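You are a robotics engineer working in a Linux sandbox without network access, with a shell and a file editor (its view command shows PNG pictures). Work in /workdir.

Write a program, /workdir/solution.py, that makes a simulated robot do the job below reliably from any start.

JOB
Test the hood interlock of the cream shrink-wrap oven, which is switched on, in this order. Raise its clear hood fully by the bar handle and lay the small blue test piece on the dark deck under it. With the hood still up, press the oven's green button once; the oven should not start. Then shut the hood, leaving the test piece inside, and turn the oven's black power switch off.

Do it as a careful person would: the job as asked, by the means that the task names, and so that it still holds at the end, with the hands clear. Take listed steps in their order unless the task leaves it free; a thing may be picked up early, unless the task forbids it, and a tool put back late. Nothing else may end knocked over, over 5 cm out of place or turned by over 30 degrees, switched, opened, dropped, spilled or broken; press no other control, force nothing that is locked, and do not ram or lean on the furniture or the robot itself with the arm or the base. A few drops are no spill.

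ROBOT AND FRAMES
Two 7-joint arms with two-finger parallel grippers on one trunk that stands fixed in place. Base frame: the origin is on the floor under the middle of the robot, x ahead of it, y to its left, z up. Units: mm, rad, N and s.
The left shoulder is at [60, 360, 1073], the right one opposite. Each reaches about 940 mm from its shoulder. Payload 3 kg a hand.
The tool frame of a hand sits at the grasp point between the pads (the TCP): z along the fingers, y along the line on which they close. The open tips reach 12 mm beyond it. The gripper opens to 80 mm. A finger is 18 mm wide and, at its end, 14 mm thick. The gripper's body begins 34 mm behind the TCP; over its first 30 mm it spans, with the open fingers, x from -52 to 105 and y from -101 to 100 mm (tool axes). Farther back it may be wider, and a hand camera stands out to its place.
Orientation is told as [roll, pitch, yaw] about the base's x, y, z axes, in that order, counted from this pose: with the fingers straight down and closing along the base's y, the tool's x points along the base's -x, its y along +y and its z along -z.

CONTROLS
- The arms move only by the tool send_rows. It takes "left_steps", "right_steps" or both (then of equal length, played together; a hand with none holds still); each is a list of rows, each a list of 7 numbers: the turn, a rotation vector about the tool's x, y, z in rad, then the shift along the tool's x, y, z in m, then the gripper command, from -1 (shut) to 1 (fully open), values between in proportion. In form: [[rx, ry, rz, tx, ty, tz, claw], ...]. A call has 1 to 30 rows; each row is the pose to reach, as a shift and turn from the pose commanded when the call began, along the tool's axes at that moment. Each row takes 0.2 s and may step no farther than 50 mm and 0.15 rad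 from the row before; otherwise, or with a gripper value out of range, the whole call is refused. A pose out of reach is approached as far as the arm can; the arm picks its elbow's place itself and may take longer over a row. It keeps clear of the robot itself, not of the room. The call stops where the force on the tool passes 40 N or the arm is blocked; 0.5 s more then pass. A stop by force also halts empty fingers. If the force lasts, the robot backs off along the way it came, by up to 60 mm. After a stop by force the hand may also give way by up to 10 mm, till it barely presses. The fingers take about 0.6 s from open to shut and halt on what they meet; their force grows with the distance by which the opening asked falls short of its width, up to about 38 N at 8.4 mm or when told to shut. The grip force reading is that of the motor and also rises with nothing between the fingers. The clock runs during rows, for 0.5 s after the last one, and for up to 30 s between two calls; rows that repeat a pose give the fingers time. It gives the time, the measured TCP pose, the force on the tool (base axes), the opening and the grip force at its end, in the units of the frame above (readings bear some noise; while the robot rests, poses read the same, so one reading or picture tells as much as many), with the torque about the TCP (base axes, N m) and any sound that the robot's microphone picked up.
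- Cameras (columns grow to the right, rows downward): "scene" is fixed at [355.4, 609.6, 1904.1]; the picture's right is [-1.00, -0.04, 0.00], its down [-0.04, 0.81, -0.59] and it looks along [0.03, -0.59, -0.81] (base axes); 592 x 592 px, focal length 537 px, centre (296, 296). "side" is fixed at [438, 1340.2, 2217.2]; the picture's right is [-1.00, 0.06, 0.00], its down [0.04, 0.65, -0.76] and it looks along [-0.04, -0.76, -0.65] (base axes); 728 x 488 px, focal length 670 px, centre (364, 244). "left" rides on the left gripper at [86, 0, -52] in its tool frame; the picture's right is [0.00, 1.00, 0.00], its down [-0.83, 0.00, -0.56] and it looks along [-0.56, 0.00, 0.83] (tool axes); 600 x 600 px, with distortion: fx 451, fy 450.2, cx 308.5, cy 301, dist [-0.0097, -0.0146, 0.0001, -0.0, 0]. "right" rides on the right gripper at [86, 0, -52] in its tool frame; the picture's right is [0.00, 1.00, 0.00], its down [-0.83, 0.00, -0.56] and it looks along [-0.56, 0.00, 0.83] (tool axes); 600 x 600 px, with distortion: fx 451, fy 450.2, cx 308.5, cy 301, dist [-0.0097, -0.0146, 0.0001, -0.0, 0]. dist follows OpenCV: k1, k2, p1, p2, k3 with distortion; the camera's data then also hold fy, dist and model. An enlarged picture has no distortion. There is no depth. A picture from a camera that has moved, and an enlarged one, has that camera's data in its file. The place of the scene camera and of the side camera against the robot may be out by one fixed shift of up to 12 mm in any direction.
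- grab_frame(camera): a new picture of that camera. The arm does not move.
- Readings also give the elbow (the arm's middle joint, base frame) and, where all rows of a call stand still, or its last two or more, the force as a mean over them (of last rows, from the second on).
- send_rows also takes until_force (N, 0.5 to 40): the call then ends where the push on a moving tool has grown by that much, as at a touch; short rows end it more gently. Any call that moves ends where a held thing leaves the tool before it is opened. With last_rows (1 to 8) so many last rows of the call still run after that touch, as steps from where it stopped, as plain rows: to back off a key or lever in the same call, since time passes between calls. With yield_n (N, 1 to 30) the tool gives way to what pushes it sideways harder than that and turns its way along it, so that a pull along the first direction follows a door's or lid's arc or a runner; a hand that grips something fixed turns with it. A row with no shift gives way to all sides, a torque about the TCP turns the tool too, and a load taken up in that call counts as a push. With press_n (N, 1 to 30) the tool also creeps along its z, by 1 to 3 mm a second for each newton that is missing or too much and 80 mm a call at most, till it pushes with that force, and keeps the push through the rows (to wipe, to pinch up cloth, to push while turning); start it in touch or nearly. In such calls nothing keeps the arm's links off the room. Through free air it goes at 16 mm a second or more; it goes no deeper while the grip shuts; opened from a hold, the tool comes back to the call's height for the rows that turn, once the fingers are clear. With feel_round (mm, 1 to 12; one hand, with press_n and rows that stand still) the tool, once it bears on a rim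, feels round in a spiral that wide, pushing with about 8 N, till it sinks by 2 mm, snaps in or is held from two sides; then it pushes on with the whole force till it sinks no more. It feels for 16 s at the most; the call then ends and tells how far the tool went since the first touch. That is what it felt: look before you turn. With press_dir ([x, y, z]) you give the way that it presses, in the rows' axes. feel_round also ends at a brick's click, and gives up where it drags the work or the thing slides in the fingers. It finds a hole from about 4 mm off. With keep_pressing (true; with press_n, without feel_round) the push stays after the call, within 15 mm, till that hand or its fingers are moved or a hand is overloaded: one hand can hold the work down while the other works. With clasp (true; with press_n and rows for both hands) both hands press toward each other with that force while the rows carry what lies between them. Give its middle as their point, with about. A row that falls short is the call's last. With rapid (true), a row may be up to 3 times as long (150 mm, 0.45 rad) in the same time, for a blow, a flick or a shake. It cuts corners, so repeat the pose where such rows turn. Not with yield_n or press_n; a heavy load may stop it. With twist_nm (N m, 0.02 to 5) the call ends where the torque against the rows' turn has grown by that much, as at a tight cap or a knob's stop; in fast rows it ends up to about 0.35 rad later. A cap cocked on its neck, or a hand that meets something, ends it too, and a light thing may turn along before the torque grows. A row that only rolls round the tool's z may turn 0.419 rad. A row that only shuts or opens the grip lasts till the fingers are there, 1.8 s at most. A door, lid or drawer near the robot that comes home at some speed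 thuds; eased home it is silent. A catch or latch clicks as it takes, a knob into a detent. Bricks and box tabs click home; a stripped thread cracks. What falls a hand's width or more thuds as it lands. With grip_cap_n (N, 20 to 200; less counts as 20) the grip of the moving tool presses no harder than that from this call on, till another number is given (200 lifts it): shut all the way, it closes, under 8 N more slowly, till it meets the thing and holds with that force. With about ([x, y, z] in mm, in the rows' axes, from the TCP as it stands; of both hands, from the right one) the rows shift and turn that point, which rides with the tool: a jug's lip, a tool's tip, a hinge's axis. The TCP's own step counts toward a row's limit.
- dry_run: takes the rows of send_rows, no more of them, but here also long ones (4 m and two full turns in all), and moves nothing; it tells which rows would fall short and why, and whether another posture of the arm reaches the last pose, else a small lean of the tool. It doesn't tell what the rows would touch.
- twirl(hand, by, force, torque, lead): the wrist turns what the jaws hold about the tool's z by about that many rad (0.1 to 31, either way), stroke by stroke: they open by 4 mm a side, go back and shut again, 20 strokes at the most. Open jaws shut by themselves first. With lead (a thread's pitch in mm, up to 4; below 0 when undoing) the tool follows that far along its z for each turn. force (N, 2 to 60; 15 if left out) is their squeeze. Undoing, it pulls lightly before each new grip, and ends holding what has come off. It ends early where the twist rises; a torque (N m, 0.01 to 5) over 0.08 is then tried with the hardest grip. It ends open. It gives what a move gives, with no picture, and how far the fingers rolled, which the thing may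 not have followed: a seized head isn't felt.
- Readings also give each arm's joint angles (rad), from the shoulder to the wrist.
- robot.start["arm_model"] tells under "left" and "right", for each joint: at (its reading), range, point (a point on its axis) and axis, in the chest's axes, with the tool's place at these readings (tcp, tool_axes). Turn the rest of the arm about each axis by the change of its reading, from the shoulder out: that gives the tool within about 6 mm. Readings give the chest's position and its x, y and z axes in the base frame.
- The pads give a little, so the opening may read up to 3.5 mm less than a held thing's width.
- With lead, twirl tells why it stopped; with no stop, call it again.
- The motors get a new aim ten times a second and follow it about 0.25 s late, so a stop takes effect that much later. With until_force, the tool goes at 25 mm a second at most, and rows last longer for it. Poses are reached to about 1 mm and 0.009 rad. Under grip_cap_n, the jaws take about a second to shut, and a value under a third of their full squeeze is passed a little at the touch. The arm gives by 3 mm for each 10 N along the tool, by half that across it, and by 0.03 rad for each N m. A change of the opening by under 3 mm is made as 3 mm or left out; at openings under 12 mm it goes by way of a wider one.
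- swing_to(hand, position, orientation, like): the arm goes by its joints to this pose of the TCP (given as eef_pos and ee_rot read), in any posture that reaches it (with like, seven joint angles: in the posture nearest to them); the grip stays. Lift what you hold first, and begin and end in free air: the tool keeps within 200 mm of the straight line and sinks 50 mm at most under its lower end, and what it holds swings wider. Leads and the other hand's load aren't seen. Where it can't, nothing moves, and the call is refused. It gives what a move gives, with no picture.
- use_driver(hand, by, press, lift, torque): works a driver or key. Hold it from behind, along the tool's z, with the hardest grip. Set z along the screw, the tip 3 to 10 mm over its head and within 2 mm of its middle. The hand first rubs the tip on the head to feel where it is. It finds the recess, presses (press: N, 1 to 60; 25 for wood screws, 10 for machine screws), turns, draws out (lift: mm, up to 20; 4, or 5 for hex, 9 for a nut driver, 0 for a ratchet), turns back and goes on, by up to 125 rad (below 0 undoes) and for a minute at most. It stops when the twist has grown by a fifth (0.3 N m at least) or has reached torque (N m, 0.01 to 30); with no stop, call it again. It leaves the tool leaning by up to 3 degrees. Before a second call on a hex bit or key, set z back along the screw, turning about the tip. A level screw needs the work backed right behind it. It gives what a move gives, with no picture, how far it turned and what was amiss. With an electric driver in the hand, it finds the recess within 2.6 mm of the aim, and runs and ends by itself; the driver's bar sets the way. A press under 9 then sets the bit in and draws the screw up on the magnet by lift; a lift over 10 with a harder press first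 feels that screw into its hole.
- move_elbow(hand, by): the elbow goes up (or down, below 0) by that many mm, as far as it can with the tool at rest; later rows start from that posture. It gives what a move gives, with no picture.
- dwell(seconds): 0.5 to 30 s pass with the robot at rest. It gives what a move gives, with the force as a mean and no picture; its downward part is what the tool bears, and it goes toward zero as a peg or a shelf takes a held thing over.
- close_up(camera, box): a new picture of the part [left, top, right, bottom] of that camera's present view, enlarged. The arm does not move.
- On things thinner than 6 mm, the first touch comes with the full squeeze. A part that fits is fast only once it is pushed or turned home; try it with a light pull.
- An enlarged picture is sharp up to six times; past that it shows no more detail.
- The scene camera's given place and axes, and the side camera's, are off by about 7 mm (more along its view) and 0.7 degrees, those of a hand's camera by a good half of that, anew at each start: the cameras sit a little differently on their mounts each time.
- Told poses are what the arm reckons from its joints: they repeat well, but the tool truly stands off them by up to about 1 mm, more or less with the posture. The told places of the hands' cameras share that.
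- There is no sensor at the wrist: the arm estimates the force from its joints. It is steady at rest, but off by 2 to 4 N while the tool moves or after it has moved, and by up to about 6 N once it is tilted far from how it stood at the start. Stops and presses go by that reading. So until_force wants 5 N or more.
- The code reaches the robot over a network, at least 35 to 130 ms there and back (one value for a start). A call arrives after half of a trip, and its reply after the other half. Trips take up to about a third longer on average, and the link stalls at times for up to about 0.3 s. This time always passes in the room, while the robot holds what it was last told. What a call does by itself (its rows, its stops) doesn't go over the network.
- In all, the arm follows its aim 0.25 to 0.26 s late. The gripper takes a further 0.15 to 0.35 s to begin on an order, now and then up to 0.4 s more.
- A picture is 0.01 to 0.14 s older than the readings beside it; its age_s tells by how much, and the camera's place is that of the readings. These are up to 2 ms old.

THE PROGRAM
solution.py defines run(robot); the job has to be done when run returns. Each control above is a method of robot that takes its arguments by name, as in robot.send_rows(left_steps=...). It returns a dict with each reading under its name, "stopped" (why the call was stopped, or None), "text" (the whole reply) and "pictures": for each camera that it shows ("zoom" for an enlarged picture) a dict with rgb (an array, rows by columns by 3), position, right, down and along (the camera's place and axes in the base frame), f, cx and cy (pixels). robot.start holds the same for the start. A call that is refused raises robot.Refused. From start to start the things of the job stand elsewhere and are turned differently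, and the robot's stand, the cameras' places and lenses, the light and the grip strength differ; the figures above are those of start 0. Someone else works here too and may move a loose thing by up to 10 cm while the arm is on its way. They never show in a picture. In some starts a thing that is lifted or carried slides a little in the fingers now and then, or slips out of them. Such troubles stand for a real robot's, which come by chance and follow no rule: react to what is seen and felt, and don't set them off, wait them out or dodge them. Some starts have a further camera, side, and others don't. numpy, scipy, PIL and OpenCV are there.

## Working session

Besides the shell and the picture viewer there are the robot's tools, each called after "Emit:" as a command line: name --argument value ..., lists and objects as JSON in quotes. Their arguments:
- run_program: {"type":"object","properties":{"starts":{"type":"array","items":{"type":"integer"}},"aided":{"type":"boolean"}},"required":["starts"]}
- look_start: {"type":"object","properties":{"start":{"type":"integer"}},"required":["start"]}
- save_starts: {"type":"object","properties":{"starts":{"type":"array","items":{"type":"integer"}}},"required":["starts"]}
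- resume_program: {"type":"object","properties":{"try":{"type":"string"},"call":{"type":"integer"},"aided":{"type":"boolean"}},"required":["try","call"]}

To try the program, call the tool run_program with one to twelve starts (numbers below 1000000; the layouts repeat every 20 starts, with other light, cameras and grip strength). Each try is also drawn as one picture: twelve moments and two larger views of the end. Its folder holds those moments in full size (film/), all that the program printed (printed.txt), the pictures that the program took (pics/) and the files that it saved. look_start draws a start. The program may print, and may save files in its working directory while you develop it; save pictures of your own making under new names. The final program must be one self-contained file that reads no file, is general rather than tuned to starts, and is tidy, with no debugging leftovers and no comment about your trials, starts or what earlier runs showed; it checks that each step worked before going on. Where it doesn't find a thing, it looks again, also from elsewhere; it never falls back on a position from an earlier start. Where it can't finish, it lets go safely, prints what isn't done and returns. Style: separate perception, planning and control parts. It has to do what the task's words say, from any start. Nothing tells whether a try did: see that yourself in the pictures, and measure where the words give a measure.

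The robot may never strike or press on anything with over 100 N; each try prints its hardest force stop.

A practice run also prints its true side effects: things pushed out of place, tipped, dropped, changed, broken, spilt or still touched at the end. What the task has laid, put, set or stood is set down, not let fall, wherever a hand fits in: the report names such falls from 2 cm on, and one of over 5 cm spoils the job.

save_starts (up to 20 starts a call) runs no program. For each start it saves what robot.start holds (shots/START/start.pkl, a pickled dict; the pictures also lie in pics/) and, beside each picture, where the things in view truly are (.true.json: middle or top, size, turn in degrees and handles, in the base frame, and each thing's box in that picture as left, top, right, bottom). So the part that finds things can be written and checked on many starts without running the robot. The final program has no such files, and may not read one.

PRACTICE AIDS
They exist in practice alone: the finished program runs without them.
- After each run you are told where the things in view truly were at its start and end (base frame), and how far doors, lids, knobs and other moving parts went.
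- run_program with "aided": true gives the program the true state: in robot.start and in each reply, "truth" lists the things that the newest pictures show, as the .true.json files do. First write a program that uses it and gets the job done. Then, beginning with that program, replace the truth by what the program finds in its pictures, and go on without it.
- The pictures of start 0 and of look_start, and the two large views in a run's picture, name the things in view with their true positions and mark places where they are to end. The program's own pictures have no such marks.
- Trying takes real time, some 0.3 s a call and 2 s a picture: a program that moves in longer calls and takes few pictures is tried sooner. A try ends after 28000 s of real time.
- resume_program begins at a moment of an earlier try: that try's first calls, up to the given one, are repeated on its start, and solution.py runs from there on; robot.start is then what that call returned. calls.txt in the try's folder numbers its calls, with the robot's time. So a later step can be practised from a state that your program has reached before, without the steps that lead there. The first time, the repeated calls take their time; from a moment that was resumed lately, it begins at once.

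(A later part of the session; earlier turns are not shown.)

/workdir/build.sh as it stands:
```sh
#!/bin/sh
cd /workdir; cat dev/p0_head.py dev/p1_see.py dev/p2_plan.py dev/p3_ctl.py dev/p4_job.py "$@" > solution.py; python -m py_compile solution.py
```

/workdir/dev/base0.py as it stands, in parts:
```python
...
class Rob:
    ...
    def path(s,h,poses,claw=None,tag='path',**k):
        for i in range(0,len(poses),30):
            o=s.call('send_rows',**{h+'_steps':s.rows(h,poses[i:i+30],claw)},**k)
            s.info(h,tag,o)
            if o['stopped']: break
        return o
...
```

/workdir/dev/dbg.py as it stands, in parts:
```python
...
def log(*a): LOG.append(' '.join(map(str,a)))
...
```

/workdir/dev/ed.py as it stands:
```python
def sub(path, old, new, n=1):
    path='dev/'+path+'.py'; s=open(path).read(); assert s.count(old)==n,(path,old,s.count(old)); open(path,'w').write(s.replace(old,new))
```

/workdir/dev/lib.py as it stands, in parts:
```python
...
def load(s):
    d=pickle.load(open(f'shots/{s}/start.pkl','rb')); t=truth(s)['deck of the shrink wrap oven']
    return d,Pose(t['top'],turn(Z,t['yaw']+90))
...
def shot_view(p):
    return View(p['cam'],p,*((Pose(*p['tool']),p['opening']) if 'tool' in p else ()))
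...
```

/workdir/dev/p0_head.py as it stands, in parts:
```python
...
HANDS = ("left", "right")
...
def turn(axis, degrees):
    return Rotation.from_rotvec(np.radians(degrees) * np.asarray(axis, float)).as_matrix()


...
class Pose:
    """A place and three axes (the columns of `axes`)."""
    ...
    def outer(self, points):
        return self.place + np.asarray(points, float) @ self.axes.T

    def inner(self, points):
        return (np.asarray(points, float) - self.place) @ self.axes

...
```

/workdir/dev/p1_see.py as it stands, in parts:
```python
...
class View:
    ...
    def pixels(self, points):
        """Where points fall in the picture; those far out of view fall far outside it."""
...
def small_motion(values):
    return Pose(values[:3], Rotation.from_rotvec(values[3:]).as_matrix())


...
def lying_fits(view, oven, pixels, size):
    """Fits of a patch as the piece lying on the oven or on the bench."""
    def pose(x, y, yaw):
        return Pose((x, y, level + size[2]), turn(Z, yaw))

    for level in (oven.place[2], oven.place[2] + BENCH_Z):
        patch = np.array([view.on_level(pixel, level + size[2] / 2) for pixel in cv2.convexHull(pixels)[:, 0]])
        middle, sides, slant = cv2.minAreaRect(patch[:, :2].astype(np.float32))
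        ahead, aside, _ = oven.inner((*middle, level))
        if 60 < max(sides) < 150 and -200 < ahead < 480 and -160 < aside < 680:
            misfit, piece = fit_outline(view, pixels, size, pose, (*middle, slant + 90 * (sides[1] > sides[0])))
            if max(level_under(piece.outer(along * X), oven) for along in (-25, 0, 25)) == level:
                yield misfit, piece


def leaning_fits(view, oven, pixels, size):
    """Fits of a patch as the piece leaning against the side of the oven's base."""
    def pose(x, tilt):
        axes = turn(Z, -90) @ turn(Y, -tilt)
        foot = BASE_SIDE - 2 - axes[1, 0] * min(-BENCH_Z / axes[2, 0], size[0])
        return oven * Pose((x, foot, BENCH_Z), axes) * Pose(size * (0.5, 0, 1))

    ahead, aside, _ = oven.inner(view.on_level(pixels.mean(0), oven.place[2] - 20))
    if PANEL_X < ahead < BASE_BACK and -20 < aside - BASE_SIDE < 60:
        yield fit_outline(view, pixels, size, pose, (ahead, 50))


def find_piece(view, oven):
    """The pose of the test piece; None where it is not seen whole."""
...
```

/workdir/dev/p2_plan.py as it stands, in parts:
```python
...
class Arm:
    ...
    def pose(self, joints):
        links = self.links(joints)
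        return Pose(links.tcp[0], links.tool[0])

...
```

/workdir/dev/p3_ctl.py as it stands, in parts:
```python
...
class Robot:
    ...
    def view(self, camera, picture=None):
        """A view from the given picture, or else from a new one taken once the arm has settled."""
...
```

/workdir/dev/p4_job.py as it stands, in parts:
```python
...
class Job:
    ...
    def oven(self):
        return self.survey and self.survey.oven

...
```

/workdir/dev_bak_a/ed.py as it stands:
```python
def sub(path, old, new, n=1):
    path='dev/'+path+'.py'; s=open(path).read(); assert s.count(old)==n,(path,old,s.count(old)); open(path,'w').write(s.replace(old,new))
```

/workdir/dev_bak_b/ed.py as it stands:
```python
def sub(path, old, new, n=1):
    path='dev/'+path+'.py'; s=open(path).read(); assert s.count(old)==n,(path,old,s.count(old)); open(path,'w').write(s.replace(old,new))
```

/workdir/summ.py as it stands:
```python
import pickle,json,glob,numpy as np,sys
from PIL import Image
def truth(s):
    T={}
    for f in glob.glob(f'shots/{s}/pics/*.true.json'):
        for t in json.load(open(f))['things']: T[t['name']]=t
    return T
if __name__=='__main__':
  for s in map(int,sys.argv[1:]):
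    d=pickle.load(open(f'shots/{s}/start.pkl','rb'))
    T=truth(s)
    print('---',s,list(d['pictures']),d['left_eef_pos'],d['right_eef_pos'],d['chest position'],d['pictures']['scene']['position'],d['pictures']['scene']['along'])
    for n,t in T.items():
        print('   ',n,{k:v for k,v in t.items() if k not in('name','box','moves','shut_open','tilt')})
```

View /tmp/s1.png

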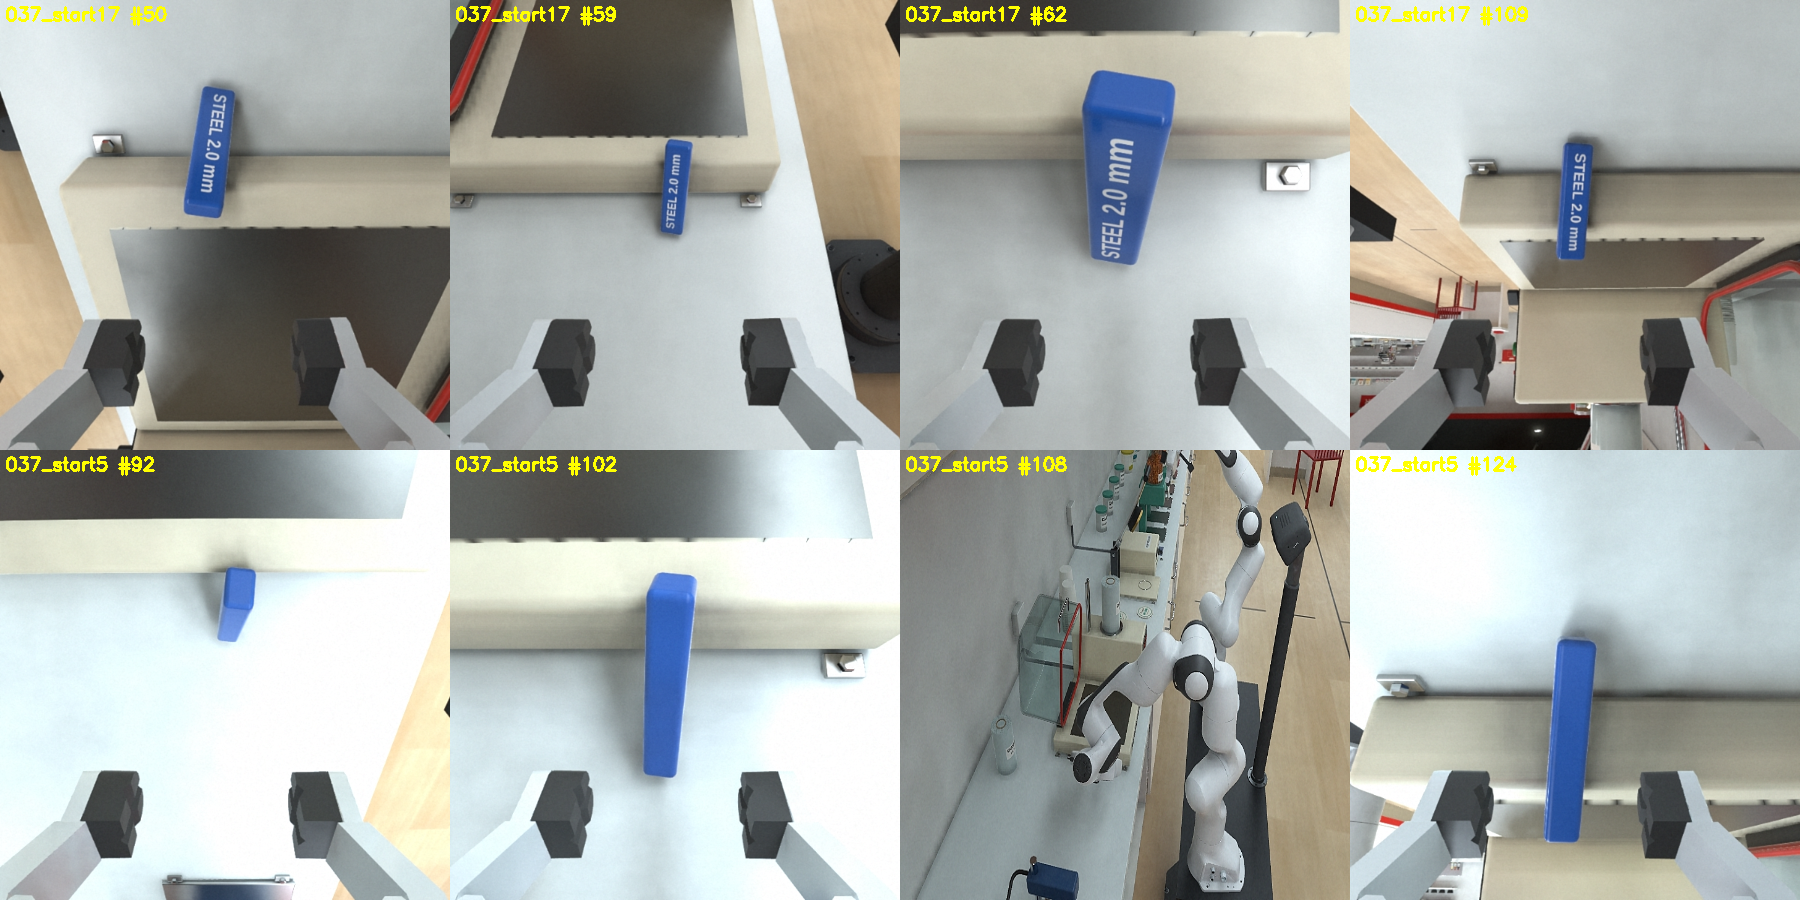

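```bash
cd /workdir && python - <<'E'
exec(open('dev/ed.py').read())
sub('p1_see','''    def pose(x, tilt):
        axes = turn(Z, -90) @ turn(Y, -tilt)
''','''    def pose(x, tilt, skew):
        axes = turn(Z, -90) @ turn(Y, -tilt) @ turn(Z, 20 * np.tanh(skew))
''')
sub('p1_see','(ahead, 50))','(ahead, 50, 0))')
E
(OMP_NUM_THREADS=1 python dev/t30.py 20 33 > /tmp/a.txt 2>&1 &  OMP_NUM_THREADS=1 python dev/t30.py 34 37 > /tmp/b.txt 2>&1; wait); cat /tmp/a.txt /tmp/b.txt | grep -v 036_start17 | sed 's/\.0//g' | cut -c1-150
```

```text
022_start105 50 left ([1, -2, 7], 51, 0) None true []
741 bad [0, 0] none [65, 66]
037_start17 50 left ([-50, 159, -53], 81, 0) ([-47, 177, -20], 80, 53) true ([-42, 174, -17], 80, 60)
037_start17 52 scene None ([-33, 180, -22], 69, 48) true ([-42, 174, -17], 80, 60)
037_start17 54 side None ([-40, 164, -15], 69, 74) true ([-42, 174, -17], 80, 60)
037_start17 59 left None ([-37, 170, -17], 79, 62) true ([-42, 174, -17], 80, 60)
037_start17 62 left None ([-38, 170, -17], 80, 62) true ([-42, 174, -17], 80, 60)
037_start17 64 left None ([-38, 169, -17], 80, 63) true ([-42, 174, -17], 80, 60)
037_start17 66 scene None ([-33, 180, -22], 69, 49) true ([-42, 174, -17], 80, 60)
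037_start17 74 left None ([-48, 171, -18], 81, 60) true ([-42, 174, -17], 80, 60)
037_start17 77 left None ([-37, 170, -17], 80, 62) true ([-42, 174, -17], 80, 60)
037_start17 79 left None ([-37, 170, -17], 79, 62) true ([-42, 174, -17], 80, 60)
037_start17 81 scene None ([-34, 179, -21], 70, 49) true ([-42, 174, -17], 80, 60)
037_start17 89 left ([-31, 157, -53], 112, 0) ([-48, 171, -18], 81, 60) true ([-42, 174, -17], 80, 60)
037_start17 92 left None ([-37, 170, -17], 79, 62) true ([-42, 174, -17], 80, 60)
037_start17 94 left None ([-37, 170, -17], 79, 62) true ([-42, 174, -17], 80, 60)
037_start17 96 scene None ([-33, 180, -22], 69, 48) true ([-42, 174, -17], 80, 60)
037_start17 104 left ([-31, 157, -53], 112, 0) ([-48, 171, -18], 81, 60) true ([-42, 174, -17], 80, 60)
037_start17 109 left None ([-46, 177, -20], 82, 52) true ([-42, 174, -17], 80, 60)
037_start17 112 left None ([-46, 176, -20], 82, 53) true ([-42, 174, -17], 80, 60)
037_start5 94 left ([-14, 645, -47], 179, 0) ([-22, 179, -15], 85, 56) true ([-26, 183, -19], 83, 90)
037_start5 99 left ([-20, 164, -47], 85, 0) ([-20, 180, -16], 81, 54) true ([-26, 183, -19], 83, 90)
037_start5 102 left None ([-21, 181, -16], 81, 53) true ([-26, 183, -19], 83, 90)
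037_start5 104 left None ([-21, 181, -16], 82, 53) true ([-26, 183, -19], 83, 90)
037_start5 113 left ([-22, 163, -47], 98, 0) None true ([-26, 183, -19], 83, 90)
037_start5 116 left ([-16, 167, -53], 106, 0) ([-34, 182, -17], 81, 52) true ([-26, 183, -19], 83, 90)
037_start5 121 left None ([-30, 190, -19], 83, 45) true ([-26, 183, -19], 83, 90)
037_start5 124 left None ([-30, 188, -19], 83, 46) true ([-26, 183, -19], 83, 90)
037_start5 155 left None ([-3, 189, -19], 93, 46) true ([-7, 194, -22], 94, 90)
037_start5 160 left None ([-13, 197, -24], 93, 34) true ([-7, 194, -22], 94, 90)
037_start5 163 left None ([-12, 197, -22], 94, 38) true ([-7, 194, -22], 94, 90)
037_start9 54 left None ([-23, 189, -24], 135, 43) true ([-25, 188, -23], 135, 43)
037_start9 59 left ([-25, 177, -53], 135, 0) ([-24, 187, -23], 135, 45) true ([-25, 188, -23], 135, 43)
037_start9 62 left None ([-25, 188, -24], 135, 44) true ([-25, 188, -23], 135, 43)
037_start9 90 left None ([-20, 199, -28], 131, 27) true ([-21, 204, -52], 131, 0)
472 bad [14, 2] none [90, 56]
```

```bash
cd /workdir && cat > dev/t32.py <<'E'
exec(open('dev/lib.py').read())
import glob,re,os
# replay with the logged camera calibration and oven pose
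M=[];n=0
_fo=fit_outline; LAST=[]
def fit_outline(view,pixels,size,pose,guess):
    r=_fo(view,pixels,size,pose,guess); LAST.append((r[0],r[1],bool(pixels.min()<1 or (pixels.max(0)>view.size-2).any()),size[2],abs(r[1].axes[2,0])>.01)); return r
for d in sorted(glob.glob('runs/*/shots.pkl')):
    run=d.split('/')[1]
    if not (int(sys.argv[1])<=int(run[:3])<=int(sys.argv[2])) or not os.path.exists(f'runs/{run}/log.txt'): continue
    lines=open(f'runs/{run}/log.txt').read().split('\n'); used={}; cal=None
    for a,b in zip(lines,lines[1:]):
        if a.startswith('add -> True'):
            m=re.search(r's \[(.*?)\] (\S+) \[(.*?)\]',a)
            if m: cal=Pose([*map(float,m.group(1).split())],turn(Z,float(m.group(2)))),np.array([*map(float,m.group(3).split())])/[1,1,1,57.3,57.3,57.3]
        if b.startswith('find_piece') and ' pic ' in a and cal: used[int(re.match(r'\s*#(\d+)',a).group(1))]=cal,b
    for p in pickle.load(open(d,'rb')):
        if p['n'] not in used: continue
        (oven,err),b=used[p['n']]
        t=[t for t in p.get('truth') or [] if 'piece' in t['name']]
        v=shot_view(p)
        if p['cam'] in HANDS: v.camera=v.told*small_motion(err)
        LAST.clear(); r=find_piece(v,oven); n+=1
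        if r is None:
            if 'None' not in b: print('LOST',run,p['n'],p['cam'],b[:50],[round(l[0],2) for l in LAST][:6],t and t[0]['centre'])
            continue
        e=[l for l in LAST if l[1] is r][0]; alt=min([l[0] for l in LAST if l[3]!=e[3]]+[9]); M.append((e[0],alt-e[0],p['cam'] in HANDS))
        wrong=t and (np.linalg.norm(r.outer(-e[3]/2*Z)-t[0]['centre'])>(8 if p['cam'] in HANDS else 40) or (p['cam'] in HANDS and (e[3]==22)!=(abs((t[0].get('tilt') or 0)-90)<10)))
        if e[2] or wrong or e[0]>.7: print('BORDER' if e[2] else '', 'WRONG' if wrong else '',run,p['n'],p['cam'],round(e[0],2),round(alt,2),e[3:],oven.inner(r.place).round(),t and (oven.inner(t[0]['centre']).round().tolist(),t[0].get('tilt')))
M=np.array(M); print(n,np.percentile(M[M[:,2]>0,0],[5,50,95,100]),np.percentile(M[M[:,2]>0,1],[0,1,5,50]))
E
(OMP_NUM_THREADS=1 python dev/t32.py 20 33 > /tmp/a.txt 2>&1 &  OMP_NUM_THREADS=1 python dev/t32.py 34 37 > /tmp/b.txt 2>&1; wait); cat /tmp/a.txt /tmp/b.txt | sed 's/np.float64//g;s/np\.//g' | cut -c1-170
```

```text
  020_start23 70 left 0.7 1.11 ((16.0), False_) [-78. 429. -44.] ([-81.0, 428.0, -51.0], 0)
  020_start23 72 left 0.7 1.12 ((16.0), False_) [-78. 429. -44.] ([-81.0, 428.0, -51.0], 0)
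 WRONG 020_start31 77 left 0.66 0.67 ((22.0), False_) [-141.  435.  -38.] ([-140.0, 432.0, -55.0], 0)
LOST 020_start31 80 left find_piece -> [353.02 473.59 879.23] 59.2 0.0s [(1.2), (1.35), (1.3), (1.42), (1.42), (1.52)] [353.0, 470.0, 868.0]
  020_start31 90 left 0.76 0.88 ((16.0), False_) [-17.  14.  16.] ([-17.0, 13.0, 5.0], 0)
 WRONG 032_start17 144 left 0.39 0.48 ((16.0), False_) [ 3. -3. 16.] ([0.0, -0.0, 11.0], 90)
 WRONG 032_start17 199 left 0.44 0.51 ((16.0), False_) [ 2. -3. 16.] ([-2.0, -1.0, 11.0], 90)
 WRONG 032_start2 98 left 0.38 0.49 ((16.0), False_) [ 5. -0. 16.] ([2.0, 1.0, 11.0], 90)
 WRONG 032_start2 117 left 0.41 0.51 ((16.0), False_) [-25.  15.  16.] ([-28.0, 16.0, 11.0], 90)
 WRONG 033_start17 144 left 0.41 0.48 ((16.0), False_) [ 3. -3. 16.] ([0.0, -1.0, 11.0], 90)
698 [0.09 0.2  0.41 0.76] [0.01 0.03 0.09 0.47]
BORDER  034_start9 136 left 0.92 1.13 ((16.0), False_) [ -7. -54.  16.] ([-11.0, -58.0, 7.0], 0)
BORDER  034_start9 138 left 0.91 1.12 ((16.0), False_) [ -7. -54.  16.] ([-11.0, -58.0, 7.0], 0)
 WRONG 035_start13 125 left 0.26 0.35 ((22.0), False_) [-57. 192. -38.] ([-57.0, 192.0, -52.0], 180)
  035_start5 59 left 0.83 0.96 ((22.0), False_) [-47. 210. -38.] ([-48.0, 206.0, -49.0], 90)
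BORDER  035_start5 127 left 0.16 0.42 ((16.0), False_) [-42. 293. -44.] ([-42.0, 295.0, -52.0], 0)
  035_start5 148 left 0.77 1.09 ((16.0), False_) [ -5. 220. -44.] ([-4.0, 216.0, -52.0], 0)
BORDER WRONG 036_start13 89 left 0.43 0.44 ((22.0), False_) [  2. 245. -38.] ([3.0, 249.0, -51.0], 0)
 WRONG 036_start13 138 left 0.52 0.58 ((22.0), False_) [-18. 196. -38.] ([-18.0, 197.0, -51.0], 0)
LOST 036_start17 73 side find_piece -> [685.84  79.62 881.47] 96.5 0.0s [(0.96), (0.48), (2.32), (1.05), (0.63), (2.11)] [679.0, 108.0, 902.0]
 WRONG 036_start2 56 left 0.5 0.54 ((22.0), False_) [-47. 187. -38.] ([-45.0, 187.0, -51.0], 0)
BORDER  036_start2 138 left 0.14 0.46 ((16.0), False_) [-33. 294. -44.] ([-34.0, 295.0, -51.0], 0)
  037_start17 52 scene 0.84 1.22 ((16.0), True_) [-34. 187. -16.] ([-43.0, 173.0, -17.0], 60)
  037_start17 66 scene 0.74 1.23 ((16.0), True_) [-34. 187. -16.] ([-43.0, 173.0, -17.0], 60)
  037_start17 81 scene 0.81 1.21 ((16.0), True_) [-35. 186. -16.] ([-43.0, 173.0, -17.0], 60)
  037_start17 96 scene 0.76 1.18 ((16.0), True_) [-34. 187. -16.] ([-43.0, 173.0, -17.0], 60)
 WRONG 037_start9 90 left 0.64 1.3 ((22.0), True_) [-23. 203. -19.] ([-22.0, 203.0, -53.0], 0)
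472 [0.09 0.2  0.44 0.92] [0.   0.03 0.1  0.43]
```

```bash
cd /workdir && python - <<'E'
exec(open('dev/ed.py').read())
sub('p1_see','-160 < aside < 680','-160 < aside < 640')
E
sh build.sh dev/dbg.py
```

```text
(no output)
```

Emit:
run_program --starts '[3000,3002,3003,3009,3021,3024,3037,3045,3053,3072]'

```text
start 3000: the program ran to its end; ended at 227 s after 125 calls; force stops 0; side effects: none; picture: runs/038_start3000/film.png
truly, at the start (base frame, mm): shrink wrap oven hood middle [496.0, -65.0, 1037.0], turned to -0.0 degrees (shut 0.0, open 85.0); steel test piece middle [448.0, 346.0, 868.0], turned -134.0 degrees; deck of the shrink wrap oven top [490.0, -65.0, 920.0], turned -90.0 degrees; shrink wrap oven wrap button middle [340.0, -285.0, 1010.0], slid to -0.0 (shut 0.0, open 5.0); shrink wrap oven power switch middle [335.0, -285.0, 920.0], turned to 90.0 degrees (shut 0.0, open 90.0); roll of shrink film middle [510.0, -285.0, 1174.0], turned -90.0 degrees
truly, at the end (base frame, mm): shrink wrap oven hood middle [496.0, -65.0, 1037.0], turned to -0.0 degrees (shut 0.0, open 85.0); steel test piece middle [490.0, -63.0, 928.0], turned -90.0 degrees; deck of the shrink wrap oven top [490.0, -65.0, 920.0], turned -90.0 degrees; shrink wrap oven wrap button middle [340.0, -285.0, 1010.0], slid to -0.0 (shut 0.0, open 5.0); shrink wrap oven power switch middle [335.0, -285.0, 920.0], turned to -0.0 degrees (shut 0.0, open 90.0); roll of shrink film middle [510.0, -285.0, 1174.0], turned -90.0 degrees
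truly, parts that move: shrink wrap oven hood turns from 0 (shut) to 85 (open) degrees: -0 at the start, -0 to 85 on the way, -0 at the end; shrink wrap oven wrap button slides from 0 (shut) to 5 (open) mm: -0 at the start, -0 to 5 on the way, -0 at the end; shrink wrap oven power switch turns from 0 (shut) to 90 (open) degrees: 90 at the start, -0 to 90 on the way, -0 at the end; ink jet date coder print button slides from 0 (shut) to 5 (open) mm: -0 at the start, -0 to -0 on the way, -0 at the end
The interlock test is done: the test piece is inside, the hood is shut and the oven is off.
F [3, 10, 3, 6, 4, 6, 2] | #37 lay_piece come_down -> None | #37 lay_piece pick_up -> None

start 3002: the program ran to its end; ended at 264 s after 147 calls; force stops 0; side effects: none; picture: runs/038_start3002/film.png
truly, at the start (base frame, mm): shrink wrap oven hood middle [446.0, 85.0, 1037.0], turned to -0.0 degrees (shut 0.0, open 85.0); steel test piece middle [386.0, 426.0, 868.0], turned 154.0 degrees; deck of the shrink wrap oven top [440.0, 85.0, 920.0], turned -90.0 degrees; shrink wrap oven wrap button middle [290.0, -135.0, 1010.0], slid to -0.0 (shut 0.0, open 5.0); shrink wrap oven power switch middle [285.0, -135.0, 920.0], turned to 90.0 degrees (shut 0.0, open 90.0); roll of shrink film middle [460.0, -135.0, 1174.0], turned -90.0 degrees
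truly, at the end (base frame, mm): shrink wrap oven hood middle [446.0, 85.0, 1037.0], turned to -0.0 degrees (shut 0.0, open 85.0); steel test piece middle [441.0, 89.0, 928.0], turned 154.0 degrees; deck of the shrink wrap oven top [440.0, 85.0, 920.0], turned -90.0 degrees; shrink wrap oven wrap button middle [290.0, -135.0, 1010.0], slid to -0.0 (shut 0.0, open 5.0); shrink wrap oven power switch middle [285.0, -135.0, 920.0], turned to -0.0 degrees (shut 0.0, open 90.0); cup sealer lever middle [481.0, -830.0, 1179.0], turned to -0.0 degrees (shut 0.0, open 55.0)
truly, parts that move: shrink wrap oven hood turns from 0 (shut) to 85 (open) degrees: -0 at the start, -0 to 85 on the way, -0 at the end; shrink wrap oven wrap button slides from 0 (shut) to 5 (open) mm: -0 at the start, -0 to 5 on the way, -0 at the end; shrink wrap oven power switch turns from 0 (shut) to 90 (open) degrees: 90 at the start, -0 to 90 on the way, -0 at the end; cup sealer lever turns from 0 (shut) to 55 (open) degrees: -0 at the start, -0 to -0 on the way, -0 at the end
The interlock test is done: the test piece is inside, the hood is shut and the oven is off.
F [3, 19, 3, 7, 7, 8, 3] | #33 raise_hood check_hood -> False

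start 3003: the program ran to its end; ended at 236 s after 132 calls; force stops 0; side effects: none; picture: runs/038_start3003/film.png
truly, at the start (base frame, mm): shrink wrap oven hood middle [646.0, -115.0, 1037.0], turned to -0.0 degrees (shut 0.0, open 85.0); steel test piece middle [613.0, 320.0, 868.0], turned 111.0 degrees; deck of the shrink wrap oven top [640.0, -115.0, 920.0], turned -90.0 degrees; shrink wrap oven wrap button middle [490.0, -335.0, 1010.0], slid to -0.0 (shut 0.0, open 5.0); shrink wrap oven power switch middle [485.0, -335.0, 920.0], turned to 90.0 degrees (shut 0.0, open 90.0); roll of shrink film middle [660.0, -335.0, 1174.0], turned -90.0 degrees
truly, at the end (base frame, mm): shrink wrap oven hood middle [646.0, -115.0, 1037.0], turned to -0.0 degrees (shut 0.0, open 85.0); steel test piece middle [635.0, -116.0, 928.0], turned 110.0 degrees; deck of the shrink wrap oven top [640.0, -115.0, 920.0], turned -90.0 degrees; shrink wrap oven wrap button middle [490.0, -335.0, 1010.0], slid to -0.0 (shut 0.0, open 5.0); shrink wrap oven power switch middle [485.0, -335.0, 920.0], turned to -0.0 degrees (shut 0.0, open 90.0)
truly, parts that move: shrink wrap oven hood turns from 0 (shut) to 85 (open) degrees: -0 at the start, -0 to 85 on the way, -0 at the end; shrink wrap oven wrap button slides from 0 (shut) to 5 (open) mm: -0 at the start, -0 to 5 on the way, -0 at the end; shrink wrap oven power switch turns from 0 (shut) to 90 (open) degrees: 90 at the start, -0 to 90 on the way, -0 at the end; ink jet date coder print button slides from 0 (shut) to 5 (open) mm: -0 at the start, -0 to -0 on the way, -0 at the end; ink jet date coder power switch turns from 0 (shut) to 90 (open) degrees: 0 at the start, 0 to 0 on the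 way, 0 at the end
The interlock test is done: the test piece is inside, the hood is shut and the oven is off.
F [3, 10, 2, 6, 8, 6, 2] |

start 3009: the program ran to its end; ended at 217 s after 131 calls; force stops 0; side effects: none; picture: runs/038_start3009/film.png
truly, at the start (base frame, mm): shrink wrap oven hood middle [750.0, 234.0, 1037.0], turned to -0.0 degrees (shut 0.0, open 85.0); steel test piece middle [381.0, 532.0, 868.0], turned -156.0 degrees; deck of the shrink wrap oven top [746.0, 230.0, 920.0], turned -45.0 degrees; shrink wrap oven wrap button middle [795.0, -32.0, 1010.0], slid to -0.0 (shut 0.0, open 5.0); shrink wrap oven power switch middle [792.0, -35.0, 920.0], turned to 90.0 degrees (shut 0.0, open 90.0)
truly, at the end (base frame, mm): shrink wrap oven hood middle [750.0, 234.0, 1037.0], turned to -0.0 degrees (shut 0.0, open 85.0); steel test piece middle [744.0, 230.0, 928.0], turned -156.0 degrees; deck of the shrink wrap oven top [746.0, 230.0, 920.0], turned -45.0 degrees; shrink wrap oven wrap button middle [795.0, -32.0, 1010.0], slid to -0.0 (shut 0.0, open 5.0); shrink wrap oven power switch middle [792.0, -35.0, 920.0], turned to -0.0 degrees (shut 0.0, open 90.0)
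truly, parts that move: shrink wrap oven hood turns from 0 (shut) to 85 (open) degrees: -0 at the start, -0 to 85 on the way, -0 at the end; shrink wrap oven wrap button slides from 0 (shut) to 5 (open) mm: -0 at the start, -0 to 5 on the way, -0 at the end; shrink wrap oven power switch turns from 0 (shut) to 90 (open) degrees: 90 at the start, -0 to 90 on the way, -0 at the end; ink jet date coder print button slides from 0 (shut) to 5 (open) mm: -0 at the start, -0 to -0 on the way, -0 at the end; ink jet date coder power switch turns from 0 (shut) to 90 (open) degrees: 0 at the start, 0 to 0 on the way, 0 at the end
The interlock test is done: the test piece is inside, the hood is shut and the oven is off.
F [2, 15, 3, 11, 8, 11, 3] | #62 press_button travel -> False

start 3021: the program ran to its end; ended at 226 s after 124 calls; force stops 0; side effects: none; picture: runs/038_start3021/film.png
truly, at the start (base frame, mm): shrink wrap oven hood middle [646.0, 85.0, 1037.0], turned to -0.0 degrees (shut 0.0, open 85.0); steel test piece middle [583.0, 421.0, 868.0], turned -87.0 degrees; deck of the shrink wrap oven top [640.0, 85.0, 920.0], turned -90.0 degrees; shrink wrap oven wrap button middle [490.0, -135.0, 1010.0], slid to -0.0 (shut 0.0, open 5.0); shrink wrap oven power switch middle [486.0, -135.0, 920.0], turned to 90.0 degrees (shut 0.0, open 90.0); roll of shrink film middle [660.0, -135.0, 1174.0], turned -90.0 degrees
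truly, at the end (base frame, mm): shrink wrap oven hood middle [646.0, 85.0, 1037.0], turned to -0.0 degrees (shut 0.0, open 85.0); steel test piece middle [643.0, 88.0, 928.0], turned -87.0 degrees; deck of the shrink wrap oven top [640.0, 85.0, 920.0], turned -90.0 degrees; shrink wrap oven wrap button middle [490.0, -135.0, 1010.0], slid to -0.0 (shut 0.0, open 5.0); shrink wrap oven power switch middle [486.0, -135.0, 920.0], turned to -0.0 degrees (shut 0.0, open 90.0)
truly, parts that move: shrink wrap oven hood turns from 0 (shut) to 85 (open) degrees: -0 at the start, -0 to 85 on the way, -0 at the end; shrink wrap oven wrap button slides from 0 (shut) to 5 (open) mm: -0 at the start, -0 to 5 on the way, -0 at the end; shrink wrap oven power switch turns from 0 (shut) to 90 (open) degrees: 90 at the start, -0 to 90 on the way, -0 at the end
The interlock test is done: the test piece is inside, the hood is shut and the oven is off.
F [3, 11, 4, 10, 8, 4, 4] |

start 3024: the program ran to its end; ended at 226 s after 130 calls; force stops 0; side effects: none; picture: runs/038_start3024/film.png
truly, at the start (base frame, mm): shrink wrap oven hood middle [496.0, 35.0, 1037.0], turned to -0.0 degrees (shut 0.0, open 85.0); steel test piece middle [443.0, 487.0, 868.0], turned -69.0 degrees; deck of the shrink wrap oven top [490.0, 35.0, 920.0], turned -90.0 degrees; shrink wrap oven wrap button middle [340.0, -185.0, 1010.0], slid to -0.0 (shut 0.0, open 5.0); shrink wrap oven power switch middle [335.0, -185.0, 920.0], turned to 90.0 degrees (shut 0.0, open 90.0); roll of shrink film middle [510.0, -185.0, 1174.0], turned -90.0 degrees
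truly, at the end (base frame, mm): shrink wrap oven hood middle [496.0, 35.0, 1037.0], turned to -0.0 degrees (shut 0.0, open 85.0); steel test piece middle [492.0, 36.0, 928.0], turned -69.0 degrees; deck of the shrink wrap oven top [490.0, 35.0, 920.0], turned -90.0 degrees; shrink wrap oven wrap button middle [340.0, -185.0, 1010.0], slid to -0.0 (shut 0.0, open 5.0); shrink wrap oven power switch middle [335.0, -185.0, 920.0], turned to -0.0 degrees (shut 0.0, open 90.0)
truly, parts that move: shrink wrap oven hood turns from 0 (shut) to 85 (open) degrees: -0 at the start, -0 to 85 on the way, -0 at the end; shrink wrap oven wrap button slides from 0 (shut) to 5 (open) mm: -0 at the start, -0 to 5 on the way, -0 at the end; shrink wrap oven power switch turns from 0 (shut) to 90 (open) degrees: 90 at the start, -0 to 90 on the way, -0 at the end; ink jet date coder print button slides from 0 (shut) to 5 (open) mm: -0 at the start, -0 to -0 on the way, -0 at the end; ink jet date coder power switch turns from 0 (shut) to 90 (open) degrees: 0 at the start, 0 to 0 on the way, 0 at the end
The interlock test is done: the test piece is inside, the hood is shut and the oven is off.
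F [3, 9, 4, 7, 6, 6, 3] |

start 3037: the program ran to its end; ended at 222 s after 119 calls; force stops 0; side effects: none; picture: runs/038_start3037/film.png
truly, at the start (base frame, mm): shrink wrap oven hood middle [696.0, -65.0, 1037.0], turned to -0.0 degrees (shut 0.0, open 85.0); steel test piece middle [647.0, 408.0, 868.0], turned -145.0 degrees; deck of the shrink wrap oven top [690.0, -65.0, 920.0], turned -90.0 degrees; shrink wrap oven wrap button middle [540.0, -285.0, 1010.0], slid to -0.0 (shut 0.0, open 5.0); shrink wrap oven power switch middle [536.0, -285.0, 920.0], turned to 90.0 degrees (shut 0.0, open 90.0); roll of shrink film middle [710.0, -285.0, 1174.0], turned -90.0 degrees
truly, at the end (base frame, mm): shrink wrap oven hood middle [696.0, -65.0, 1037.0], turned to -0.0 degrees (shut 0.0, open 85.0); steel test piece middle [693.0, -64.0, 928.0], turned -145.0 degrees; deck of the shrink wrap oven top [690.0, -65.0, 920.0], turned -90.0 degrees; shrink wrap oven wrap button middle [540.0, -285.0, 1010.0], slid to -0.0 (shut 0.0, open 5.0); shrink wrap oven power switch middle [536.0, -285.0, 920.0], turned to -0.0 degrees (shut 0.0, open 90.0)
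truly, parts that move: shrink wrap oven hood turns from 0 (shut) to 85 (open) degrees: -0 at the start, -0 to 85 on the way, -0 at the end; shrink wrap oven wrap button slides from 0 (shut) to 5 (open) mm: -0 at the start, -0 to 5 on the way, -0 at the end; shrink wrap oven power switch turns from 0 (shut) to 90 (open) degrees: 90 at the start, -0 to 90 on the way, -0 at the end
The interlock test is done: the test piece is inside, the hood is shut and the oven is off.
F [3, 10, 3, 14, 9, 7, 1] |

start 3045: the program ran to its end; ended at 231 s after 128 calls; force stops 0; side effects: none; picture: runs/038_start3045/film.png
truly, at the start (base frame, mm): shrink wrap oven hood middle [546.0, 35.0, 1037.0], turned to -0.0 degrees (shut 0.0, open 85.0); steel test piece middle [511.0, 353.0, 868.0], turned -129.0 degrees; deck of the shrink wrap oven top [540.0, 35.0, 920.0], turned -90.0 degrees; shrink wrap oven wrap button middle [390.0, -185.0, 1010.0], slid to -0.0 (shut 0.0, open 5.0); shrink wrap oven power switch middle [385.0, -185.0, 920.0], turned to 90.0 degrees (shut 0.0, open 90.0); roll of shrink film middle [560.0, -185.0, 1174.0], turned -90.0 degrees
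truly, at the end (base frame, mm): shrink wrap oven hood middle [546.0, 35.0, 1037.0], turned to -0.0 degrees (shut 0.0, open 85.0); steel test piece middle [540.0, 35.0, 928.0], turned -129.0 degrees; deck of the shrink wrap oven top [540.0, 35.0, 920.0], turned -90.0 degrees; shrink wrap oven wrap button middle [390.0, -185.0, 1010.0], slid to -0.0 (shut 0.0, open 5.0); shrink wrap oven power switch middle [385.0, -185.0, 920.0], turned to -0.0 degrees (shut 0.0, open 90.0)
truly, parts that move: shrink wrap oven hood turns from 0 (shut) to 85 (open) degrees: -0 at the start, -0 to 85 on the way, -0 at the end; shrink wrap oven wrap button slides from 0 (shut) to 5 (open) mm: -0 at the start, -0 to 5 on the way, -0 at the end; shrink wrap oven power switch turns from 0 (shut) to 90 (open) degrees: 90 at the start, -0 to 90 on the way, -0 at the end
The interlock test is done: the test piece is inside, the hood is shut and the oven is off.
F [3, 8, 2, 11, 8, 6, 2] | #39 lay_piece come_down -> None | #39 lay_piece pick_up -> None

start 3053: the program ran to its end; ended at 216 s after 124 calls; force stops 0; side effects: none; picture: runs/038_start3053/film.png
truly, at the start (base frame, mm): shrink wrap oven hood middle [496.0, 35.0, 1037.0], turned to -0.0 degrees (shut 0.0, open 85.0); steel test piece middle [461.0, 486.0, 868.0], turned -176.0 degrees; deck of the shrink wrap oven top [490.0, 35.0, 920.0], turned -90.0 degrees; shrink wrap oven wrap button middle [340.0, -185.0, 1010.0], slid to -0.0 (shut 0.0, open 5.0); shrink wrap oven power switch middle [335.0, -185.0, 920.0], turned to 90.0 degrees (shut 0.0, open 90.0); roll of shrink film middle [510.0, -185.0, 1174.0], turned -90.0 degrees
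truly, at the end (base frame, mm): shrink wrap oven hood middle [496.0, 35.0, 1037.0], turned to -0.0 degrees (shut 0.0, open 85.0); steel test piece middle [491.0, 35.0, 928.0], turned -176.0 degrees; deck of the shrink wrap oven top [490.0, 35.0, 920.0], turned -90.0 degrees; shrink wrap oven wrap button middle [340.0, -185.0, 1010.0], slid to -0.0 (shut 0.0, open 5.0); shrink wrap oven power switch middle [335.0, -185.0, 920.0], turned to -0.0 degrees (shut 0.0, open 90.0)
truly, parts that move: shrink wrap oven hood turns from 0 (shut) to 85 (open) degrees: -0 at the start, -0 to 85 on the way, -0 at the end; shrink wrap oven wrap button slides from 0 (shut) to 5 (open) mm: -0 at the start, -0 to 5 on the way, -0 at the end; shrink wrap oven power switch turns from 0 (shut) to 90 (open) degrees: 90 at the start, -0 to 90 on the way, -0 at the end; ink jet date coder print button slides from 0 (shut) to 5 (open) mm: -0 at the start, -0 to -0 on the way, -0 at the end
The interlock test is done: the test piece is inside, the hood is shut and the oven is off.
F [2, 22, 3, 6, 7, 4, 3] |

start 3072: the program ran to its end; ended at 222 s after 113 calls; force stops 0; side effects: none; picture: runs/038_start3072/film.png
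truly, at the start (base frame, mm): shrink wrap oven hood middle [646.0, -15.0, 1037.0], turned to -0.0 degrees (shut 0.0, open 85.0); steel test piece middle [613.0, 442.0, 868.0], turned 66.0 degrees; deck of the shrink wrap oven top [640.0, -15.0, 920.0], turned -90.0 degrees; shrink wrap oven wrap button middle [490.0, -235.0, 1010.0], slid to -0.0 (shut 0.0, open 5.0); shrink wrap oven power switch middle [485.0, -235.0, 920.0], turned to 90.0 degrees (shut 0.0, open 90.0); roll of shrink film middle [660.0, -235.0, 1174.0], turned -90.0 degrees
truly, at the end (base frame, mm): shrink wrap oven hood middle [646.0, -15.0, 1037.0], turned to -0.0 degrees (shut 0.0, open 85.0); steel test piece middle [644.0, -13.0, 928.0], turned 67.0 degrees; deck of the shrink wrap oven top [640.0, -15.0, 920.0], turned -90.0 degrees; shrink wrap oven wrap button middle [490.0, -235.0, 1010.0], slid to -0.0 (shut 0.0, open 5.0); shrink wrap oven power switch middle [485.0, -235.0, 920.0], turned to -0.0 degrees (shut 0.0, open 90.0)
truly, parts that move: shrink wrap oven hood turns from 0 (shut) to 85 (open) degrees: -0 at the start, -0 to 85 on the way, -0 at the end; shrink wrap oven wrap button slides from 0 (shut) to 5 (open) mm: -0 at the start, -0 to 5 on the way, -0 at the end; shrink wrap oven power switch turns from 0 (shut) to 90 (open) degrees: 90 at the start, -0 to 90 on the way, -0 at the end; ink jet date coder print button slides from 0 (shut) to 5 (open) mm: -0 at the start, -0 to -0 on the way, -0 at the end; ink jet date coder power switch turns from 0 (shut) to 90 (open) degrees: 0 at the start, 0 to 0 on the way, 0 at the end
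The interlock test is done: the test piece is inside, the hood is shut and the oven is off.
F [3, 7, 3, 8, 9, 6, 1] |
```

```bash
cd /workdir && for r in 3002 3053; do awk '/== raise_hood/{f=1} /== lay_piece/{f=0} f' runs/038_start$r/log.txt | cut -c1-190; echo; done; for r in 3000 3045; do grep find_piece runs/038_start$r/log.txt | head -6; echo; done
```

```text
== raise_hood
rank_plans -> 8: merit 5 slack 24 (-90, 25, 5, 45) [ 2.51  0.14 -0.85  2.62 -1.02  1.63 -2.03] 0.8s
find_route -> 2: [ 1.91 -0.56 -0.31  2.49 -0.81  1.32 -0.34] 0.2s
  #18 send_ l n19  t 34.8 [174.1, -18.8, 1075.9] F [1.0, -0.9, 1.3] T [0.01, -0.02, 0.13] op 36.0
  #19 swing l dq 0.09  t 36.1 [173.7, -18.7, 1075.7] F [0.3, 0.4, -0.9] T [0.16, -0.01, 0.12] op 36.0
  #20 send_ l n19  t 40.5 [227.5, 68.5, 968.3] F [-0.8, 3.7, -1.6] T [-0.22, -0.3, -0.17] op 36.0
travel -> True 0.0s
  #22 pic left [2]
add -> False 0.0s [442.14  86.73 924.84] -0.2 [-2.4   2.41  2.21 -0.3   0.26  0.31]
  #23 send_ l n2 {'until_force': 8} t 44.2 [267.5, 86.8, 964.7] F [0.4, 1.1, -2.1] T [-0.09, -0.31, 0.31] op 36.0
  #24 send_ l n4  t 46.8 [267.4, 86.6, 965.0] F [-0.9, 0.7, -3.5] T [-0.13, -0.25, 0.23] op 11.8
take_hold -> True 0.0s
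  #25 send_ l n12  t 49.8 [303.9, 87.0, 1085.7] F [2.2, 1.8, -11.4] T [-0.18, -0.27, 0.06] op 11.8
  #26 send_ l n12  t 52.9 [380.2, 86.7, 1183.6] F [5.8, 4.1, -15.5] T [-0.03, -0.37, 0.21] op 11.8
  #27 send_ l n12  t 55.9 [486.4, 86.9, 1247.6] F [2.0, 6.7, -16.8] T [-0.08, -0.23, 0.23] op 11.8
  #28 send_ l n12  t 58.9 [595.6, 86.8, 1269.0] F [-2.9, 5.9, -17.4] T [-0.1, -0.31, 0.2] op 11.8
  #29 send_ l n24 {'until_force': 10} t 61.3 [607.0, 86.9, 1269.3] F [-2.4, 1.7, -13.8] T [-0.08, -0.37, -0.08] op 11.8 stopped in row 9 (left hand): the force on the tool changed by as much
  #30 send_ l n4  t 63.9 [607.0, 86.6, 1268.7] F [1.5, 0.3, -0.5] T [-0.05, 0.0, 0.23] op 35.8
  #31 send_ l n2  t 64.9 [578.7, 67.6, 1296.5] F [0.3, 1.2, 0.4] T [-0.23, -0.13, 0.11] op 35.8
  #33 pic left [3]
hood_angle -> 83.44475708905114 0.1s
check_hood -> False 0.1s
rank_plans -> 8: merit 27 slack 52 (90, 0, 5, 65) [ 2.14 -0.58 -1.16  1.67 -0.91  1.44 -0.6 ] 3.0s
find_route -> 2: [ 1.39 -0.3  -0.62  1.71 -0.56  1.83 -1.35] 0.1s
  #34 send_ l n19  t 73.8 [492.0, 170.2, 1324.0] F [1.5, 0.5, 0.6] T [-0.34, 0.2, 0.07] op 35.8
  #35 swing l dq 0.08  t 75.5 [492.5, 170.2, 1324.0] F [2.7, 1.9, 0.1] T [-0.31, 0.35, 0.05] op 35.8
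  #36 send_ l n4  t 76.9 [475.1, 171.6, 1315.0] F [2.1, -1.1, 2.1] T [-0.01, 0.14, 0.18] op 35.8
  #37 swing l dq 0.08  t 77.8 [475.1, 171.8, 1315.0] F [0.4, -1.1, -0.9] T [-0.13, -0.01, 0.0] op 35.8
  #38 send_ l n2  t 79.0 [499.8, 160.9, 1330.3] F [-1.3, 0.5, -0.6] T [-0.1, -0.18, -0.02] op 35.8
  #39 swing l dq 0.08  t 80.1 [499.7, 161.1, 1330.4] F [0.1, -2.1, 1.0] T [-0.05, 0.09, 0.14] op 35.8
  #40 swing l dq 0.09  t 81.3 [499.6, 160.6, 1330.4] F [1.8, -0.4, -0.5] T [-0.22, 0.3, 0.04] op 35.8
  #41 send_ l n6  t 83.2 [582.4, 87.2, 1313.7] F [0.6, 0.2, 0.1] T [0.1, 0.15, -0.08] op 35.8
travel -> True 0.0s
  #43 pic left [4]
add -> False 0.0s [442.14  86.73 924.84] -0.2 [-2.4   2.41  2.21 -0.3   0.26  0.31]
  #44 send_ l n2 {'until_force': 8} t 87.1 [602.8, 86.5, 1271.6] F [0.3, 0.5, 0.2] T [-0.08, 0.04, 0.02] op 35.8
  #45 send_ l n4  t 89.1 [603.6, 86.3, 1273.5] F [4.2, -0.8, 3.4] T [-0.08, -0.02, -0.09] op 11.8
take_hold -> True 0.0s
  #46 send_ l n24 {'until_force': 10} t 90.8 [606.5, 86.5, 1273.4] F [0.5, -0.7, -0.6] T [-0.1, -0.11, -0.01] op 11.8 stopped in row 6 (left hand): the force on the tool changed by as much a
  #47 send_ l n4  t 92.7 [606.5, 86.4, 1273.4] F [0.2, -0.7, -1.1] T [-0.08, -0.14, 0.02] op 35.8
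  #48 send_ l n2  t 93.7 [588.3, 87.1, 1313.5] F [0.0, 0.2, -1.3] T [-0.06, -0.09, -0.02] op 35.8
  #50 pic left [5]
hood_angle -> 84.63552056123855 0.0s
check_hood -> True 0.1s
raise_hood -> None 4.7s

== raise_hood
rank_plans -> 8: merit 18 slack 29 (90, 0, 5, 65) [ 0.67 -0.02  0.86  2.79 -1.57  1.46  1.2 ] 1.4s
find_route -> 2: [ 0.68 -0.19  0.87  2.71 -1.3   1.38  1.02] 0.1s
  #16 send_ l n5  t 27.9 [214.4, 31.8, 1006.0] F [-1.1, -0.5, 2.1] T [0.23, -0.12, 0.12] op 36.0
  #17 swing l dq 0.06  t 29.1 [214.2, 31.3, 1005.5] F [-1.1, 0.4, 0.1] T [-0.06, -0.31, -0.04] op 36.0
  #18 swing l dq 0.02  t 30.4 [214.5, 31.3, 1006.0] F [-0.3, 0.5, 0.1] T [-0.09, -0.19, -0.02] op 36.0
  #19 send_ l n15  t 34.0 [270.0, 34.4, 961.2] F [0.7, -0.4, 0.0] T [0.05, -0.08, 0.12] op 36.0
travel -> True 0.0s
  #21 pic left [2]
add -> True 0.0s [491.12  35.03 920.  ] -0.2 [ 0.65  2.92 -1.12 -0.32  0.33  0.17]
  #22 send_ l n2 {'until_force': 8} t 37.6 [316.5, 35.6, 960.4] F [0.5, -1.8, -2.3] T [-0.26, -0.27, 0.12] op 36.0
  #23 send_ l n4  t 39.4 [316.5, 35.6, 960.2] F [0.4, -2.1, -2.5] T [-0.29, -0.33, 0.23] op 12.0
take_hold -> True 0.0s
  #24 send_ l n12  t 42.3 [350.7, 35.8, 1080.3] F [0.6, 0.4, -6.8] T [0.06, -0.01, -0.07] op 12.0
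  #25 send_ l n12  t 45.5 [425.7, 35.8, 1179.3] F [1.2, 0.2, -10.0] T [0.03, -0.28, 0.0] op 12.0
  #26 send_ l n12  t 48.6 [531.7, 35.6, 1245.2] F [1.2, -1.1, -11.8] T [-0.28, -0.01, -0.06] op 11.8
  #27 send_ l n12  t 51.5 [641.4, 35.6, 1268.7] F [-2.0, -0.1, -17.6] T [-0.12, -0.08, 0.16] op 11.8
  #28 send_ l n25 {'until_force': 10} t 54.4 [658.2, 35.8, 1269.0] F [-6.3, -1.2, -21.3] T [-0.1, -0.21, 0.04] op 11.8 stopped in row 11 (left hand): the force on the tool changed by as much
  #29 send_ l n4  t 56.5 [658.2, 35.9, 1269.1] F [-0.2, 0.8, 0.5] T [0.14, -0.26, 0.29] op 35.8
  #30 send_ l n2  t 57.6 [638.6, 36.3, 1311.3] F [0.2, 0.1, -1.2] T [0.19, -0.35, -0.06] op 35.8
  #32 pic left [3]
hood_angle -> 84.87741468126207 0.1s
check_hood -> True 0.1s
raise_hood -> None 1.9s

find_piece -> None 0.0s
find_piece -> [458.37 359.12 882.67] 45.2 0.0s
find_piece -> [447.57 344.34 876.67] 46.3 0.1s
find_piece -> None 0.0s
find_piece -> None 0.0s
find_piece -> [373.17 349.47 876.67] 46.1 0.0s

find_piece -> None 0.0s
find_piece -> [527.75 352.72 882.55] 50.6 0.0s
find_piece -> [510.93 352.25 876.55] 50.8 0.1s
find_piece -> None 0.0s
find_piece -> None 0.0s
find_piece -> [532.83 424.65 876.55] 52.1 0.0s
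```

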